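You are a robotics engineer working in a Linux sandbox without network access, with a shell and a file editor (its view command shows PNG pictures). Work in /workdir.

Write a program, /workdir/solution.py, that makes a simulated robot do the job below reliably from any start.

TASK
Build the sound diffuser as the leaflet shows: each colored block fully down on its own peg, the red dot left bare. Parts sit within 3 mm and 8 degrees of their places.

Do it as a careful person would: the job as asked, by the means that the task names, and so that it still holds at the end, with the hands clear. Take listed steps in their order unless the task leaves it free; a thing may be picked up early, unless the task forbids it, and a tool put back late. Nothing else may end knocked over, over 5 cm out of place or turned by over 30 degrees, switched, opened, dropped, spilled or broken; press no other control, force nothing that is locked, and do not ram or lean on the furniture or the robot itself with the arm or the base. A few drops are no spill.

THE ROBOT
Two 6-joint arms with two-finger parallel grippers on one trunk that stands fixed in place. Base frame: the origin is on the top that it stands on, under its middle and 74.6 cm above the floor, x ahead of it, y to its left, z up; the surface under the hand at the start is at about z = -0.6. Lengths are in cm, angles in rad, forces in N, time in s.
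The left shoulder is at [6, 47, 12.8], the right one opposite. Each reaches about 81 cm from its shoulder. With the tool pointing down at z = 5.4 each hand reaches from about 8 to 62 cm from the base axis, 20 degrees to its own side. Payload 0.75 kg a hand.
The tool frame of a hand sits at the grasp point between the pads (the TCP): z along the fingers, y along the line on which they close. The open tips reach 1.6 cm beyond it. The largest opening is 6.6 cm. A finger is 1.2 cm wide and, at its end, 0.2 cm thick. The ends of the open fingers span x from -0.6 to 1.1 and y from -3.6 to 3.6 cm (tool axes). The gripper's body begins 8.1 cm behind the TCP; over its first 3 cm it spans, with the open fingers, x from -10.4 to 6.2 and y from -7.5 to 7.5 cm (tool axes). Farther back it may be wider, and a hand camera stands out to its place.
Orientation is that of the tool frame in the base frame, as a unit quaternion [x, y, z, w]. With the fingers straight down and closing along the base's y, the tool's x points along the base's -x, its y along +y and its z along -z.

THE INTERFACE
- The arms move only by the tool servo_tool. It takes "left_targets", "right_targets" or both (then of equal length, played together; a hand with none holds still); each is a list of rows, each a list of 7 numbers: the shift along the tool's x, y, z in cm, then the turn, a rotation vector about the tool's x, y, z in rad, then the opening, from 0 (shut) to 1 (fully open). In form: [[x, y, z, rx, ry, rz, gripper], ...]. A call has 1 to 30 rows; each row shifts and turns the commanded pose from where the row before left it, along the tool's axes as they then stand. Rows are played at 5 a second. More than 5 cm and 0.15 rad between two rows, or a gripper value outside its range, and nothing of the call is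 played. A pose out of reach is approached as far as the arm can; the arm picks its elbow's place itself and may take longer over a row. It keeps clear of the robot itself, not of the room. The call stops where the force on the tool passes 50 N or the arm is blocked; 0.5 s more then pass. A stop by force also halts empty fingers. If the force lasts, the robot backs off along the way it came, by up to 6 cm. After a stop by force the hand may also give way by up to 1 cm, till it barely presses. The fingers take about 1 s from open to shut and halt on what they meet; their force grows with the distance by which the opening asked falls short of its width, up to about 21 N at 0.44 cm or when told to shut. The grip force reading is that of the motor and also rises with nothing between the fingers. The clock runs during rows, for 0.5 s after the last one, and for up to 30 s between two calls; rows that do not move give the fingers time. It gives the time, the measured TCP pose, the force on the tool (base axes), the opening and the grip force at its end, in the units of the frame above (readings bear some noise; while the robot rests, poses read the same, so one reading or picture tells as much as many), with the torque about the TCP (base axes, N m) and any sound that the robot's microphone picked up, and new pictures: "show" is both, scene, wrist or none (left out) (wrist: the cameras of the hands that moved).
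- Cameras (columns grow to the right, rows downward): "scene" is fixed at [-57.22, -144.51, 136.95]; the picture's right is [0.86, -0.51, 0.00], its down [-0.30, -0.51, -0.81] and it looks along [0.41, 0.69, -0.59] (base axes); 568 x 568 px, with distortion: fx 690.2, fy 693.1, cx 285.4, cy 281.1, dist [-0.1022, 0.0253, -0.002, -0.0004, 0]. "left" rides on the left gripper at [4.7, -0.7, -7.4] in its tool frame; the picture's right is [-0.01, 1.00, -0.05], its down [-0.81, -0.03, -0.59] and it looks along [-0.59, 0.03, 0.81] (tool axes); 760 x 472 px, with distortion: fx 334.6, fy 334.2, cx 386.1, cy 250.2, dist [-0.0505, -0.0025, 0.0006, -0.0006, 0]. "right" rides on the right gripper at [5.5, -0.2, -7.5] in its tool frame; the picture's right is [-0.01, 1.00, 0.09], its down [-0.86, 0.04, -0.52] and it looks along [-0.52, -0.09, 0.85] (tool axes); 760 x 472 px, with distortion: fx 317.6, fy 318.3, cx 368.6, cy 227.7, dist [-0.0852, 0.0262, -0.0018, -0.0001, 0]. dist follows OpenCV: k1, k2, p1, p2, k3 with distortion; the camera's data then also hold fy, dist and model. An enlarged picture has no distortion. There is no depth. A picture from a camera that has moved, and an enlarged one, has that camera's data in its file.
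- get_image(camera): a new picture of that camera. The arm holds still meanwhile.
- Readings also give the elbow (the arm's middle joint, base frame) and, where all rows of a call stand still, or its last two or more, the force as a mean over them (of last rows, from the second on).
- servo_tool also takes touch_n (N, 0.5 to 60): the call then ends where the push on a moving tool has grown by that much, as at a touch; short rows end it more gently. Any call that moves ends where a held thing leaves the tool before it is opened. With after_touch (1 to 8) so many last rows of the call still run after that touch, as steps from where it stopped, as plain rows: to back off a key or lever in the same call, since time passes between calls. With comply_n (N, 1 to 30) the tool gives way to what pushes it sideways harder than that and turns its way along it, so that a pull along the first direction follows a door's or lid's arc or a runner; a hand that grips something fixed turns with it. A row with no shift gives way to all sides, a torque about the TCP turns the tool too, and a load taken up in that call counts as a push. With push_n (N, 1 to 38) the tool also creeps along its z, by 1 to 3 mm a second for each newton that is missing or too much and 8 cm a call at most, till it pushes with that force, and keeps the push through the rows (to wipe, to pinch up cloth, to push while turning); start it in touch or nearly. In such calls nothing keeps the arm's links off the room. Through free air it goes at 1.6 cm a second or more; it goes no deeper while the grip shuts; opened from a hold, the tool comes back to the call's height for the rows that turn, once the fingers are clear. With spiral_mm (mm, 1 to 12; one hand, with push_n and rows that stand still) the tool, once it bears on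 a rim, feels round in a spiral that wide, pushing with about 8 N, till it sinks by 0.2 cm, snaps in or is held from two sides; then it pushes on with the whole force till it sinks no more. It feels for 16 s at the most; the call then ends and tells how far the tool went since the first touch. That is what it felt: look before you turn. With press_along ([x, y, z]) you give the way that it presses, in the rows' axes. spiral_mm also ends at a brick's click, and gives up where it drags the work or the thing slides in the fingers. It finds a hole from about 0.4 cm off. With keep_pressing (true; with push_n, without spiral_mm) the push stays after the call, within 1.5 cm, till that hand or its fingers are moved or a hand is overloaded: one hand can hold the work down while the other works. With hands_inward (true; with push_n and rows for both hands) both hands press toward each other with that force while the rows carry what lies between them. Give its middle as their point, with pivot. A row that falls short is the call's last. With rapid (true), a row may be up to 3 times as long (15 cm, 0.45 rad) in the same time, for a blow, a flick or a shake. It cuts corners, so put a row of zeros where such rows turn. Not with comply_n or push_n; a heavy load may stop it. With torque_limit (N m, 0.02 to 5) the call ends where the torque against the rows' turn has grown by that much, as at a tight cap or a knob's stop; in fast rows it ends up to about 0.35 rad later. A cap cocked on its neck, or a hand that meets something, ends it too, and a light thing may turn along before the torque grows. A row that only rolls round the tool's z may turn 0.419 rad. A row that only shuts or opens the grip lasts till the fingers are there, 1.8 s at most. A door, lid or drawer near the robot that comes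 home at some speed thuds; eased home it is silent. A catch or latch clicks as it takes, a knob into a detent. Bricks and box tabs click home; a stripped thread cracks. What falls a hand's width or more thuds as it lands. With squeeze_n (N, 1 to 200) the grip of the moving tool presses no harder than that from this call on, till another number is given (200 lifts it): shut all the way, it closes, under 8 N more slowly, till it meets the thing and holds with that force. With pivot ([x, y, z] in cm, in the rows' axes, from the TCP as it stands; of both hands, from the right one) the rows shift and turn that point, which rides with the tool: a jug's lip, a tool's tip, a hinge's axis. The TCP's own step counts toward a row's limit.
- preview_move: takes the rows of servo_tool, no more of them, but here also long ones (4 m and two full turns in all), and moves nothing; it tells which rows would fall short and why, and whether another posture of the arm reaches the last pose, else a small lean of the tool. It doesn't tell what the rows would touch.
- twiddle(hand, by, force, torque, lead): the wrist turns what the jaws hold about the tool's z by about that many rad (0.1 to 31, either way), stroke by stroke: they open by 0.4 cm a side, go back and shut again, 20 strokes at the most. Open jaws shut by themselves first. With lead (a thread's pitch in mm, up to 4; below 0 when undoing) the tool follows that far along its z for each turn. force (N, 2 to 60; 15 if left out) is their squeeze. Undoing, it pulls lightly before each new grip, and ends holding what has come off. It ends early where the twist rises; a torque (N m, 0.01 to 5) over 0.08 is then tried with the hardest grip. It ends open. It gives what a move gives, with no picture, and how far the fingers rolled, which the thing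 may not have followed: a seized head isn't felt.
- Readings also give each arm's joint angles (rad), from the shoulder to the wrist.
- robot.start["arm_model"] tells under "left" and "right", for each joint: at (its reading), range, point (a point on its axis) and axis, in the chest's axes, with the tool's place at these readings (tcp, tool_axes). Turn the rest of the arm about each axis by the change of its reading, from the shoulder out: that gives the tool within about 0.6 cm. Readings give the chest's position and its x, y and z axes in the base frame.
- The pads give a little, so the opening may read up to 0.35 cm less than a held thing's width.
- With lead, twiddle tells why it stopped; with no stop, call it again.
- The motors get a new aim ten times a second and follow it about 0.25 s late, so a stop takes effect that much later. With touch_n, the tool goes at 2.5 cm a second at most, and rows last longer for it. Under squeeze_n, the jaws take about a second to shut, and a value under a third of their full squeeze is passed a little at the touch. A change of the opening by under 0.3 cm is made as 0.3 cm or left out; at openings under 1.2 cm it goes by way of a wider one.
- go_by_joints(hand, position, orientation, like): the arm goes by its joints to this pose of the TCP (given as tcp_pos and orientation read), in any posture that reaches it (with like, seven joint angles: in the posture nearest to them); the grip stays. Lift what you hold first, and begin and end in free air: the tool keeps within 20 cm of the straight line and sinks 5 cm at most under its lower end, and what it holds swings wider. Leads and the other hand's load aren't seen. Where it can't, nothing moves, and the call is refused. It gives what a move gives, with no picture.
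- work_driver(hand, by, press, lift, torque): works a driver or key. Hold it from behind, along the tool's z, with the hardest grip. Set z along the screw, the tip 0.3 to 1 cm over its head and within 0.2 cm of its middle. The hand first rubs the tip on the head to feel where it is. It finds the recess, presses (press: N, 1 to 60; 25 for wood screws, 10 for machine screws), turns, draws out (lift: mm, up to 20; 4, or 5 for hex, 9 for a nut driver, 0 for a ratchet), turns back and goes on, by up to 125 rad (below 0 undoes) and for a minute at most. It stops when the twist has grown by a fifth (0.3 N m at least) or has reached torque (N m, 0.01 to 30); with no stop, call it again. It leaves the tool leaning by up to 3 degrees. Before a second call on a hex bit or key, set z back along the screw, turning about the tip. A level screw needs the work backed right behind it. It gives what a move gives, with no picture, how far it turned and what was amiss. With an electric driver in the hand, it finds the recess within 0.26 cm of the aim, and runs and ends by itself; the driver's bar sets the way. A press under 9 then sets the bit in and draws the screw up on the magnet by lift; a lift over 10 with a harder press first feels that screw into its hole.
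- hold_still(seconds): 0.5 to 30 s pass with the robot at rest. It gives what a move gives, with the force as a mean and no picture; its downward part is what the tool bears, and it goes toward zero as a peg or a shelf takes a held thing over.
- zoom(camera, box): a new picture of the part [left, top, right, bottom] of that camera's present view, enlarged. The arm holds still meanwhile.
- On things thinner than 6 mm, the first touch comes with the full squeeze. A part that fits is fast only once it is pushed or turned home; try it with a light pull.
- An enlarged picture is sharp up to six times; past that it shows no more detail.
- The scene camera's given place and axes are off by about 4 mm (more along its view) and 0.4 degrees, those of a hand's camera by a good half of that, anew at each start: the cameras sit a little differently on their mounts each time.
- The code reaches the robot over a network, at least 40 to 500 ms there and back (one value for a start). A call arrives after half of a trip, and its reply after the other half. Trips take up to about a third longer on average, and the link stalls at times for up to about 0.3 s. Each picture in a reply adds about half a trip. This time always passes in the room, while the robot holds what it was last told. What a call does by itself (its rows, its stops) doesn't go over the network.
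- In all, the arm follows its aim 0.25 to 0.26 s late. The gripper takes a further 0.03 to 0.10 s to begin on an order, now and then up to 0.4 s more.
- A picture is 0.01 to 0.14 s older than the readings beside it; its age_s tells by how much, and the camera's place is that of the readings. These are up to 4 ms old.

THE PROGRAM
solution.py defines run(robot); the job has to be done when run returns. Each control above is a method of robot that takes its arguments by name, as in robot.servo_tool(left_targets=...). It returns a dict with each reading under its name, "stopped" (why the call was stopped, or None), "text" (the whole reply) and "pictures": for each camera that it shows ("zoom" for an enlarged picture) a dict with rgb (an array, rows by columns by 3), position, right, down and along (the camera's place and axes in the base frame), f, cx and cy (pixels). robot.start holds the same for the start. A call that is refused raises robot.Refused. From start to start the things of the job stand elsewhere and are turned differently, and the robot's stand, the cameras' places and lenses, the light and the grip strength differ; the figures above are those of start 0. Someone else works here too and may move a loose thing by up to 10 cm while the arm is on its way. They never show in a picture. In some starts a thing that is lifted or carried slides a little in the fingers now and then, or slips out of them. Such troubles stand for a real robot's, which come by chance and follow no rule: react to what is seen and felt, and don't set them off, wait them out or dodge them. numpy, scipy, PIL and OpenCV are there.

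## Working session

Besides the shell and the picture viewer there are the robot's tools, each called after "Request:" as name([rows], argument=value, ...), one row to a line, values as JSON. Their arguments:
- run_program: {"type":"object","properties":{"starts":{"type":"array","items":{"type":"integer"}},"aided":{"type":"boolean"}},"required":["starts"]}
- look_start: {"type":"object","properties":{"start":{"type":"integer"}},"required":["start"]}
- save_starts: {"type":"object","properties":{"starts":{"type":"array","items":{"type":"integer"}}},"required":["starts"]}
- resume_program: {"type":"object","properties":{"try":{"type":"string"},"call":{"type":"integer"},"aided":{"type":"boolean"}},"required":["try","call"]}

Start 0 reads:
time: 0.0
left_tcp_pos: [28.03, 21.6, 30.58]
left_orientation: [0.001, 1.0, 0.006, -0.004]
left_force: [-0.1, -0.6, 0.0]
left_wrist_torque: [-0.04, -0.02, -0.02]
left_grip_width: 6.6
left_finger_force: 0.1
left_joint angles: [0.857, -0.033, 0.0, 1.351, 0.0, 1.841, 0.853]
left_elbow: [9.2, 43.28, 43.0]
right_tcp_pos: [28.67, -2.86, 21.06]
right_orientation: [-0.003, 1.0, -0.007, -0.004]
right_force: [-0.3, 1.3, 0.8]
right_wrist_torque: [-0.03, 0.03, -0.01]
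right_grip_width: 6.6
right_finger_force: 0.1
right_joint angles: [1.096, 0.536, 0.0, 0.85, 0.002, 1.772, 1.089]
right_elbow: [15.38, -28.79, 35.5]
chest position: [0.01, 0.0, 12.8]
chest axes: [[1.0, 0.0004, 0.0], [-0.0004, 1.0, 0.0], [0.0, 0.0, 1.0]]
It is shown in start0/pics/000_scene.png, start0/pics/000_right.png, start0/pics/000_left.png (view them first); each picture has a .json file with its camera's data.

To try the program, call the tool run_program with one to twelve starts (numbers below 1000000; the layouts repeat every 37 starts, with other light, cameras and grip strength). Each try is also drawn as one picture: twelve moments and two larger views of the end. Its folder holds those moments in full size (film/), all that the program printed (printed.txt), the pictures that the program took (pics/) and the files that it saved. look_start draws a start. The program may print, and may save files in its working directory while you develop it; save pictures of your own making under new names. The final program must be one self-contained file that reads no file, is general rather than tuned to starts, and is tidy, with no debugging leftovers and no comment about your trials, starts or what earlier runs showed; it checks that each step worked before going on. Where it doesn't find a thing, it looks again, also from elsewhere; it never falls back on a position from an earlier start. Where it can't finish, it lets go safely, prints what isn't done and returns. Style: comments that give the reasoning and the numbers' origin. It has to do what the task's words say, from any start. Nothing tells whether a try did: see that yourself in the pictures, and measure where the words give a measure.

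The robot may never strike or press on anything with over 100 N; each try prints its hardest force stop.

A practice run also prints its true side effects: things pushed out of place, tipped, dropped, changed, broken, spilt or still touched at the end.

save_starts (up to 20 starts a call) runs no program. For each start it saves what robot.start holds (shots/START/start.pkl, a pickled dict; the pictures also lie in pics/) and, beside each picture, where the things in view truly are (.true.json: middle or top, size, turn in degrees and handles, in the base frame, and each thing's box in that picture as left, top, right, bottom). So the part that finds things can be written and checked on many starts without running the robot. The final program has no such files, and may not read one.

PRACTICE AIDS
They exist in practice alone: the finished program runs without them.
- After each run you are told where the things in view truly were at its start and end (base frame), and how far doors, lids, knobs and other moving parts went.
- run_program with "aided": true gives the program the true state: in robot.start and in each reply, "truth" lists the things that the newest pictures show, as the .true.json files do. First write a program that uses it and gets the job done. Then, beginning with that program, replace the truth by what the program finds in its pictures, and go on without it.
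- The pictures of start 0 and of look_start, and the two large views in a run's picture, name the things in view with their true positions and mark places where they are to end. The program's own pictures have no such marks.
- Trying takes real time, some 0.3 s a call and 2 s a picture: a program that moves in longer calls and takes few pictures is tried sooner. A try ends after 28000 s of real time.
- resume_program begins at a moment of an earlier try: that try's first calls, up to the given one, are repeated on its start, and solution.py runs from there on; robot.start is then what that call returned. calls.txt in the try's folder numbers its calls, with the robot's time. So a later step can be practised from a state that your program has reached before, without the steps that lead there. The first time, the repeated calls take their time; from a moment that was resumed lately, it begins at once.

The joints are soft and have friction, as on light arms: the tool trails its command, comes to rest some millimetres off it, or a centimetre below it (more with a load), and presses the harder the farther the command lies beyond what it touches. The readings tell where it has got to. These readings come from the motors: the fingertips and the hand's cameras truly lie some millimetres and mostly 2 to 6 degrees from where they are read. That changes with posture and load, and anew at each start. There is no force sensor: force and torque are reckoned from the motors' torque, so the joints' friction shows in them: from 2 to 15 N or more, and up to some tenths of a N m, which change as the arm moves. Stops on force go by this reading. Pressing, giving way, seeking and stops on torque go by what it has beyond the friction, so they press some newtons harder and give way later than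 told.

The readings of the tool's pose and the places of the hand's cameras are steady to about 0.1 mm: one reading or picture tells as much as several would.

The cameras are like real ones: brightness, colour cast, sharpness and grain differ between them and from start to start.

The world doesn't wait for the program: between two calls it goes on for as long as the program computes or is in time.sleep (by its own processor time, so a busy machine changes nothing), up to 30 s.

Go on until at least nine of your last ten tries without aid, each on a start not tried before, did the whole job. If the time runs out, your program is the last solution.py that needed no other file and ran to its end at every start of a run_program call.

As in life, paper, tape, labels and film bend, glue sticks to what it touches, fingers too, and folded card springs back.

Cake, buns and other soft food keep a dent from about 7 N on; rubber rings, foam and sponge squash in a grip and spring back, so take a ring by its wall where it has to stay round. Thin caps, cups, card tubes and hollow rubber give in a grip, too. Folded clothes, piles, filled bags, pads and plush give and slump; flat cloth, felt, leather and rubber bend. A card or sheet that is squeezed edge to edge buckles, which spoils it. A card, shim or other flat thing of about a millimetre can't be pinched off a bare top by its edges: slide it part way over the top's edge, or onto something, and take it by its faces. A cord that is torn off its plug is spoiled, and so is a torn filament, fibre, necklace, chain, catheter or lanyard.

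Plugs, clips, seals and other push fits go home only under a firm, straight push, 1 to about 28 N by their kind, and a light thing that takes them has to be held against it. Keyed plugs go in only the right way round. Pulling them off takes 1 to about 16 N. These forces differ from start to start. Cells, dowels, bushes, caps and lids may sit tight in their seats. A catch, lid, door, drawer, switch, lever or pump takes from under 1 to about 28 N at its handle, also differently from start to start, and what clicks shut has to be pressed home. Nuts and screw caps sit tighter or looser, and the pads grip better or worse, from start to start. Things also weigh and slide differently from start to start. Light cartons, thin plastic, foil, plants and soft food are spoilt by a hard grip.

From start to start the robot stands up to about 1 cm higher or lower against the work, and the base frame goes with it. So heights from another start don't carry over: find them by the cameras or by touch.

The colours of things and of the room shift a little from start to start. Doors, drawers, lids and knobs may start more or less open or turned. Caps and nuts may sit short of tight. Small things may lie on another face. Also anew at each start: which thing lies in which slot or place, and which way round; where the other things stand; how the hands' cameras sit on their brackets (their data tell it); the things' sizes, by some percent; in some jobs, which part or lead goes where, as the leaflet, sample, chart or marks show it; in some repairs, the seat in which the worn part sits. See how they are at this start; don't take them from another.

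```bash
cd /workdir; ls -laR . | head -50; cat start0/pics/*.json; nproc; free -g; python3 -c "import cv2, scipy, numpy; print(cv2.__version__, scipy.__version__, numpy.__version__)"
```

```text
.:
total 16
drwxr-xr-x  4 agent agent 4096 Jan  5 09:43 .
drwxr-xr-x 22 root  root  4096 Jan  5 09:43 ..
drwxr-xr-x  2 agent agent 4096 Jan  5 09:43 pics
drwxr-xr-x  3 agent agent 4096 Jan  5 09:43 start0

./pics:
total 8
drwxr-xr-x 2 agent agent 4096 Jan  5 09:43 .
drwxr-xr-x 4 agent agent 4096 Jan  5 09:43 ..

./start0:
total 12
drwxr-xr-x 3 agent agent 4096 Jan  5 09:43 .
drwxr-xr-x 4 agent agent 4096 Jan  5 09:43 ..
drwxr-xr-x 2 agent agent 4096 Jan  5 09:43 pics

./start0/pics:
total 1308
drwxr-xr-x 2 agent agent   4096 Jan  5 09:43 .
drwxr-xr-x 3 agent agent   4096 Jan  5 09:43 ..
-rw-r--r-- 1 agent agent    273 Jan  1  1970 000_left.json
-rw-r--r-- 1 agent agent 450972 Jan  1  1970 000_left.png
-rw-r--r-- 1 agent agent    275 Jan  1  1970 000_right.json
-rw-r--r-- 1 agent agent 437810 Jan  1  1970 000_right.png
-rw-r--r-- 1 agent agent    277 Jan  1  1970 000_scene.json
-rw-r--r-- 1 agent agent 422980 Jan  1  1970 000_scene.png
{"position": [23.4, 20.73, 37.9], "right": [0.0075, 0.9984, 0.0555], "down": [0.8128, -0.0384, 0.5812], "along": [0.5824, 0.0407, -0.8119], "f": 334.6, "cx": 386.1, "cy": 250.2, "fy": 334.2, "dist": [-0.0505, -0.0025, 0.0006, -0.0006, 0], "model": "radial", "age_s": 0.027}{"position": [23.26, -3.04, 28.64], "right": [0.006, 0.9938, -0.1105], "down": [0.8603, 0.0512, 0.5073], "along": [0.5098, -0.0981, -0.8547], "f": 317.6, "cx": 368.6, "cy": 227.7, "fy": 318.3, "dist": [-0.0852, 0.0262, -0.0018, -0.0001, 0], "model": "radial", "age_s": 0.044}{"position": [-57.22, -144.51, 136.95], "right": [0.861, -0.5086, 0.0], "down": [-0.3017, -0.5107, -0.8051],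 "along": [0.4095, 0.6932, -0.5932], "f": 690.2, "cx": 285.4, "cy": 281.1, "fy": 693.1, "dist": [-0.1022, 0.0253, -0.002, -0.0004, 0], "model": "radial", "age_s": 0.055}2
               total        used        free      shared  buff/cache   available
Mem:               3           0           3           0           0           3
Swap:              0           0           0
4.12.0 1.16.1 2.3.5
```

View /workdir/start0/pics/000_scene.png

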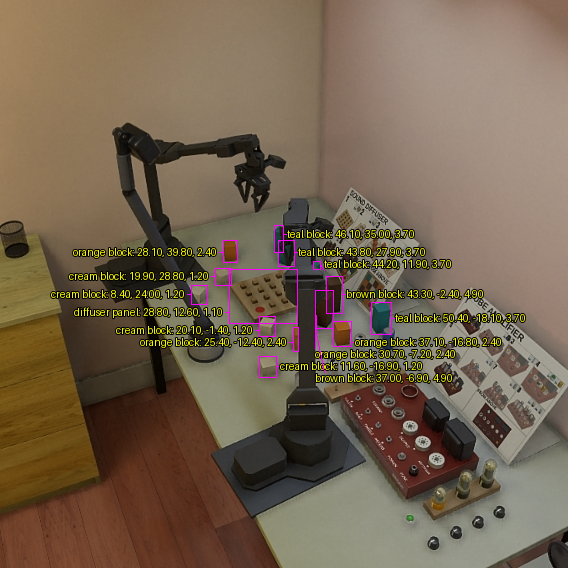

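View /workdir/start0/pics/000_right.png

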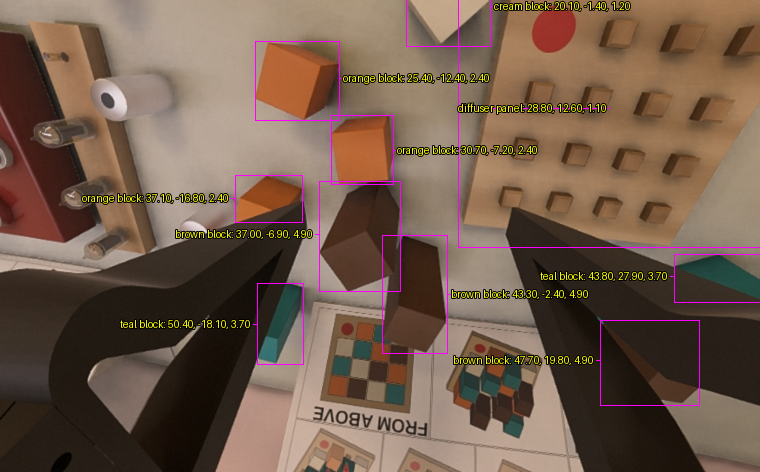

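View /workdir/start0/pics/000_left.png

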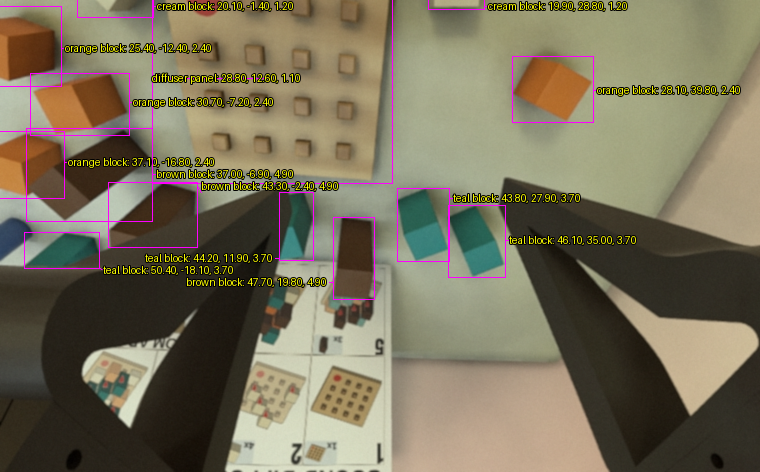

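Request:
save_starts(starts=[0,1,2,3,4,5,6,7,8,9,10,11,12,13,14,15,16,17,18,19])

```text
shots/0: start.pkl, pics/000_scene.true.json, pics/000_right.true.json, pics/000_left.true.json
shots/1: start.pkl, pics/000_scene.true.json, pics/000_right.true.json, pics/000_left.true.json
shots/2: start.pkl, pics/000_scene.true.json, pics/000_right.true.json, pics/000_left.true.json
shots/3: start.pkl, pics/000_scene.true.json, pics/000_right.true.json, pics/000_left.true.json
shots/4: start.pkl, pics/000_scene.true.json, pics/000_right.true.json, pics/000_left.true.json
shots/5: start.pkl, pics/000_scene.true.json, pics/000_right.true.json, pics/000_left.true.json
shots/6: start.pkl, pics/000_scene.true.json, pics/000_right.true.json, pics/000_left.true.json
shots/7: start.pkl, pics/000_scene.true.json, pics/000_right.true.json, pics/000_left.true.json
shots/8: start.pkl, pics/000_scene.true.json, pics/000_right.true.json, pics/000_left.true.json
shots/9: start.pkl, pics/000_scene.true.json, pics/000_right.true.json, pics/000_left.true.json
shots/10: start.pkl, pics/000_scene.true.json, pics/000_right.true.json, pics/000_left.true.json
shots/11: start.pkl, pics/000_scene.true.json, pics/000_right.true.json, pics/000_left.true.json
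shots/12: start.pkl, pics/000_scene.true.json, pics/000_right.true.json, pics/000_left.true.json
shots/13: start.pkl, pics/000_scene.true.json, pics/000_right.true.json, pics/000_left.true.json
shots/14: start.pkl, pics/000_scene.true.json, pics/000_right.true.json, pics/000_left.true.json
shots/15: start.pkl, pics/000_scene.true.json, pics/000_right.true.json, pics/000_left.true.json
shots/16: start.pkl, pics/000_scene.true.json, pics/000_right.true.json, pics/000_left.true.json
shots/17: start.pkl, pics/000_scene.true.json, pics/000_right.true.json, pics/000_left.true.json
shots/18: start.pkl, pics/000_scene.true.json, pics/000_right.true.json, pics/000_left.true.json
shots/19: start.pkl, pics/000_scene.true.json, pics/000_right.true.json, pics/000_left.true.json
```

Request:
save_starts(starts=[20,21,22,23,24,25,26,27,28,29,30,31,32,33,34,35,36,37,38,39])

```text
shots/20: start.pkl, pics/000_scene.true.json, pics/000_right.true.json, pics/000_left.true.json
shots/21: start.pkl, pics/000_scene.true.json, pics/000_right.true.json, pics/000_left.true.json
shots/22: start.pkl, pics/000_scene.true.json, pics/000_right.true.json, pics/000_left.true.json
shots/23: start.pkl, pics/000_scene.true.json, pics/000_right.true.json, pics/000_left.true.json
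shots/24: start.pkl, pics/000_scene.true.json, pics/000_right.true.json, pics/000_left.true.json
shots/25: start.pkl, pics/000_scene.true.json, pics/000_right.true.json, pics/000_left.true.json
shots/26: start.pkl, pics/000_scene.true.json, pics/000_right.true.json, pics/000_left.true.json
shots/27: start.pkl, pics/000_scene.true.json, pics/000_right.true.json, pics/000_left.true.json
shots/28: start.pkl, pics/000_scene.true.json, pics/000_right.true.json, pics/000_left.true.json
shots/29: start.pkl, pics/000_scene.true.json, pics/000_right.true.json, pics/000_left.true.json
shots/30: start.pkl, pics/000_scene.true.json, pics/000_right.true.json, pics/000_left.true.json
shots/31: start.pkl, pics/000_scene.true.json, pics/000_right.true.json, pics/000_left.true.json
shots/32: start.pkl, pics/000_scene.true.json, pics/000_right.true.json, pics/000_left.true.json
shots/33: start.pkl, pics/000_scene.true.json, pics/000_right.true.json, pics/000_left.true.json
shots/34: start.pkl, pics/000_scene.true.json, pics/000_right.true.json, pics/000_left.true.json
shots/35: start.pkl, pics/000_scene.true.json, pics/000_right.true.json, pics/000_left.true.json
shots/36: start.pkl, pics/000_scene.true.json, pics/000_right.true.json, pics/000_left.true.json
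shots/37: start.pkl, pics/000_scene.true.json, pics/000_right.true.json, pics/000_left.true.json
shots/38: start.pkl, pics/000_scene.true.json, pics/000_right.true.json, pics/000_left.true.json
shots/39: start.pkl, pics/000_scene.true.json, pics/000_right.true.json, pics/000_left.true.json
```

```bash
cd /workdir; ls shots/0 shots/0/pics; cat shots/0/pics/000_scene.true.json; echo; python3 -c "
import pickle
d=pickle.load(open('shots/0/start.pkl','rb'))
for k,v in d.items():
    if k!='pictures': print(k,':',v)
print({k:{a:(b if a!='rgb' else b.shape) for a,b in v.items()} for k,v in d['pictures'].items()})
"
```

```text
shots/0:
pics
start.pkl

shots/0/pics:
000_left.json
000_left.png
000_left.true.json
000_right.json
000_right.png
000_right.true.json
000_scene.json
000_scene.png
000_scene.true.json
{"time_s": 0.0, "things": [{"name": "diffuser panel", "centre": [28.8, 12.6, 1.1], "size": [19.9, 19.9, 3.3], "yaw": -94.0, "tilt": 0, "foot_top_z": [-0.6, 2.7], "box": [229, 269, 297, 323]}, {"name": "cream block", "centre": [19.9, 28.8, 1.2], "size": [4.0, 4.0, 3.5], "yaw": -176.0, "tilt": 0, "foot_top_z": [-0.6, 2.9], "box": [215, 268, 231, 285]}, {"name": "cream block", "centre": [11.6, -16.9, 1.2], "size": [4.0, 4.0, 3.5], "yaw": 76.0, "tilt": 0, "foot_top_z": [-0.6, 2.9], "box": [259, 356, 276, 377]}, {"name": "cream block", "centre": [20.1, -1.4, 1.2], "size": [4.0, 4.0, 3.5], "yaw": -49.0, "tilt": 0, "foot_top_z": [-0.6, 2.9], "box": [259, 316, 275, 336]}, {"name": "cream block", "centre": [8.4, 24.0, 1.2], "size": [4.0, 4.0, 3.5], "yaw": 35.0, "tilt": 0, "foot_top_z": [-0.6, 2.9], "box": [191, 285, 207, 304]}, {"name": "orange block", "centre": [25.4, -12.4, 2.4], "size": [4.0, 4.0, 6.0], "yaw": 157.0, "tilt": 0, "foot_top_z": [-0.6, 5.4], "box": [293, 327, 298, 351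]}, {"name": "orange block", "centre": [37.1, -16.8, 2.4], "size": [4.0, 4.0, 6.0], "yaw": -110.0, "tilt": 0, "foot_top_z": [-0.6, 5.4], "box": [333, 321, 351, 346]}, {"name": "orange block", "centre": [30.7, -7.2, 2.4], "size": [4.0, 4.0, 6.0], "yaw": 96.0, "tilt": 0, "foot_top_z": [-0.6, 5.4], "box": [315, 315, 316, 332]}, {"name": "orange block", "centre": [28.1, 39.8, 2.4], "size": [4.0, 4.0, 6.0], "yaw": 71.0, "tilt": 0, "foot_top_z": [-0.6, 5.4], "box": [223, 240, 237, 262]}, {"name": "teal block", "centre": [44.2, 11.9, 3.7], "size": [4.0, 4.0, 8.6], "yaw": -168.0, "tilt": 0, "foot_top_z": [-0.6, 8.0], "box": [313, 261, 320, 269]}, {"name": "teal block", "centre": [50.4, -18.1, 3.7], "size": [4.0, 4.0, 8.6], "yaw": -102.0, "tilt": 0, "foot_top_z": [-0.6, 8.0], "box": [371, 302, 391, 334]}, {"name": "teal block", "centre": [43.8, 27.9, 3.7], "size": [4.0, 4.0, 8.6], "yaw": -64.0, "tilt": 0, "foot_top_z": [-0.6, 8.0], "box": [278, 240, 294, 266]}, {"name": "teal block", "centre": [46.1, 35.0, 3.7], "size": [4.0, 4.0, 8.6], "yaw": -62.0, "tilt": 0, "foot_top_z": [-0.6, 8.0], "box": [274, 225, 283, 252]}, {"name": "brown block", "centre": [47.7, 19.8, 4.9], "size": [4.0, 4.0, 11.1], "yaw": -7.0, "tilt": 0, "foot_top_z": [-0.6, 10.5]}, {"name": "brown block", "centre": [37.0, -6.9, 4.9], "size": [4.0, 4.0, 11.1], "yaw": -150.0, "tilt": 0, "foot_top_z": [-0.6, 10.5], "box": [315, 290, 333, 328]}, {"name": "brown block", "centre": [43.3, -2.4, 4.9], "size": [4.0, 4.0, 11.1], "yaw": -108.0, "tilt": 0, "foot_top_z": [-0.6, 10.5], "box": [326, 276, 342, 313]}]}
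stopped : None
text : time: 0.0
left_tcp_pos: [28.03, 21.6, 30.58]
left_orientation: [0.001, 1.0, 0.006, -0.004]
left_force: [-0.1, -0.6, 0.0]
left_wrist_torque: [-0.04, -0.02, -0.02]
left_grip_width: 6.6
left_finger_force: 0.1
left_joint angles: [0.857, -0.033, 0.0, 1.351, 0.0, 1.841, 0.853]
left_elbow: [9.2, 43.28, 43.0]
right_tcp_pos: [28.67, -2.86, 21.06]
right_orientation: [-0.003, 1.0, -0.007, -0.004]
right_force: [-0.3, 1.3, 0.8]
right_wrist_torque: [-0.03, 0.03, -0.01]
right_grip_width: 6.6
right_finger_force: 0.1
right_joint angles: [1.096, 0.536, 0.0, 0.85, 0.002, 1.772, 1.089]
right_elbow: [15.38, -28.79, 35.5]
chest position: [0.01, 0.0, 12.8]
chest axes: [[1.0, 0.0004, 0.0], [-0.0004, 1.0, 0.0], [0.0, 0.0, 1.0]]
time : 0.0
left_tcp_pos : [28.03, 21.6, 30.58]
left_orientation : [0.001, 1.0, 0.006, -0.004]
left_force : [-0.1, -0.6, 0.0]
left_wrist_torque : [-0.04, -0.02, -0.02]
left_grip_width : 6.6
left_finger_force : 0.1
left_joint angles : [0.857, -0.033, 0.0, 1.351, 0.0, 1.841, 0.853]
left_elbow : [9.2, 43.28, 43.0]
right_tcp_pos : [28.67, -2.86, 21.06]
right_orientation : [-0.003, 1.0, -0.007, -0.004]
right_force : [-0.3, 1.3, 0.8]
right_wrist_torque : [-0.03, 0.03, -0.01]
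right_grip_width : 6.6
right_finger_force : 0.1
right_joint angles : [1.096, 0.536, 0.0, 0.85, 0.002, 1.772, 1.089]
right_elbow : [15.38, -28.79, 35.5]
chest position : [0.01, 0.0, 12.8]
chest axes : [[1.0, 0.0004, 0.0], [-0.0004, 1.0, 0.0], [0.0, 0.0, 1.0]]
arm_model : {'left': {'at': [0.85643, -0.03403, 0.0, 1.35001, -0.0007, 1.8415, 0.85347], 'range': [[-3.05433, 3.05433], [-1.81514, 1.22173], [0.0, 0.0], [0.03491, 3.10669], [-3.05433, 3.05433], [-1.8326, 2.19911], [-3.05433, 3.05433]], 'point': [[6.0, 47.0, -4.8], [6.0, 47.0, 0.0], [6.0, 47.0, 0.0], [9.23, 43.27, 30.19], [21.91, 28.65, 35.23], [28.25, 21.34, 37.75], [28.15, 21.47, 27.28]], 'axis': [[0.0, 0.0, -1.0], [0.7555, 0.6551, 0.0], [0.0, 0.0, 0.0], [0.7555, 0.6551, 0.0], [-0.634, 0.7311, -0.252], [0.7554, 0.6553, 0.0007], [0.0099, -0.0125, 0.9999]], 'slides': [False, False, False, False, False, False, False], 'tcp': [28.06, 21.59, 17.78], 'tool_axes': [[-1.0, 0.002, 0.0092], [0.0021, 0.9999, 0.0125], [-0.0091, 0.0125, -0.9999]]}, 'right': {'at': [1.09589, 0.53669, 0.0, 0.84998, 0.00157, 1.77099, 1.08891], 'range': [[-3.05433, 3.05433], [-1.81514, 1.22173], [0.0, 0.0], [0.03491, 3.10669], [-3.05433, 3.05433], [-1.8326, 2.19911], [-3.05433, 3.05433]], 'point': [[6.0, -47.0, -4.8], [6.0, -47.0, 0.0], [6.0, -47.0, 0.0], [15.35, -28.81, 22.74], [24.35, -11.32, 26.41], [28.84, -2.58, 28.24], [28.75, -2.72, 17.77]], 'axis': [[0.0, 0.0, 1.0], [-0.8893, 0.4573, 0.0], [0.0, 0.0, 0.0], [-0.8893, 0.4573, 0.0], [0.4496, 0.8743, 0.1832], [-0.8894, 0.457, 0.0015], [-0.0086, -0.0134, -0.9999]], 'slides': [False, False, False, False, False, False, False], 'tcp': [28.68, -2.85, 8.27], 'tool_axes': [[-0.9999, -0.0064, 0.0079], [-0.0065, 0.9999, -0.0133], [-0.0078, -0.0134, -0.9999]]}}
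{'scene': {'position': array([ -57.22, -144.51,  136.95]), 'right': array([ 0.861 , -0.5086,  0.    ]), 'down': array([-0.3017, -0.5107, -0.8051]), 'along': array([ 0.4095,  0.6932, -0.5932]), 'f': 690.2, 'cx': 285.4, 'cy': 281.1, 'fy': 693.1, 'dist': array([-0.1022,  0.0253, -0.002 , -0.0004,  0.    ]), 'model': 'radial', 'age_s': 0.055, 'rgb': (568, 568, 3)}, 'right': {'position': array([23.26, -3.04, 28.64]), 'right': array([ 0.006 ,  0.9938, -0.1105]), 'down': array([0.8603, 0.0512, 0.5073]), 'along': array([ 0.5098, -0.0981, -0.8547]), 'f': 317.6, 'cx': 368.6, 'cy': 227.7, 'fy': 318.3, 'dist': array([-0.0852,  0.0262, -0.0018, -0.0001,  0.    ]), 'model': 'radial', 'age_s': 0.044, 'rgb': (472, 760, 3)}, 'left': {'position': array([23.4 , 20.73, 37.9 ]), 'right': array([0.0075, 0.9984, 0.0555]), 'down': array([ 0.8128, -0.0384,  0.5812]), 'along': array([ 0.5824,  0.0407, -0.8119]), 'f': 334.6, 'cx': 386.1, 'cy': 250.2, 'fy': 334.2, 'dist': array([-0.0505, -0.0025,  0.0006, -0.0006,  0.    ]), 'model': 'radial', 'age_s': 0.027, 'rgb': (472, 760, 3)}}
```

```bash
cd /workdir; mkdir -p tmp; python3 -c "
from PIL import Image
import numpy as np
for k in range(0,36,12):
    ims=[np.array(Image.open(f'shots/{i}/pics/000_scene.png').convert('RGB')) for i in range(k,k+12)]
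    print([i.shape for i in ims])
    ims=[np.array(Image.fromarray(i).resize((500,500))) for i in ims]
    Image.fromarray(np.vstack([np.hstack(ims[j*4:j*4+4]) for j in range(3)])).save(f'tmp/sc{k}.png')
"
```

```text
[(568, 568, 3), (568, 568, 3), (568, 568, 3), (568, 568, 3), (568, 568, 3), (568, 568, 3), (568, 568, 3), (568, 568, 3), (568, 568, 3), (568, 568, 3), (568, 568, 3), (568, 568, 3)]
[(568, 568, 3), (568, 568, 3), (568, 568, 3), (568, 568, 3), (568, 568, 3), (568, 568, 3), (568, 568, 3), (568, 568, 3), (568, 568, 3), (568, 568, 3), (568, 568, 3), (568, 568, 3)]
[(568, 568, 3), (568, 568, 3), (568, 568, 3), (568, 568, 3), (568, 568, 3), (568, 568, 3), (568, 568, 3), (568, 568, 3), (568, 568, 3), (568, 568, 3), (568, 568, 3), (568, 568, 3)]
```

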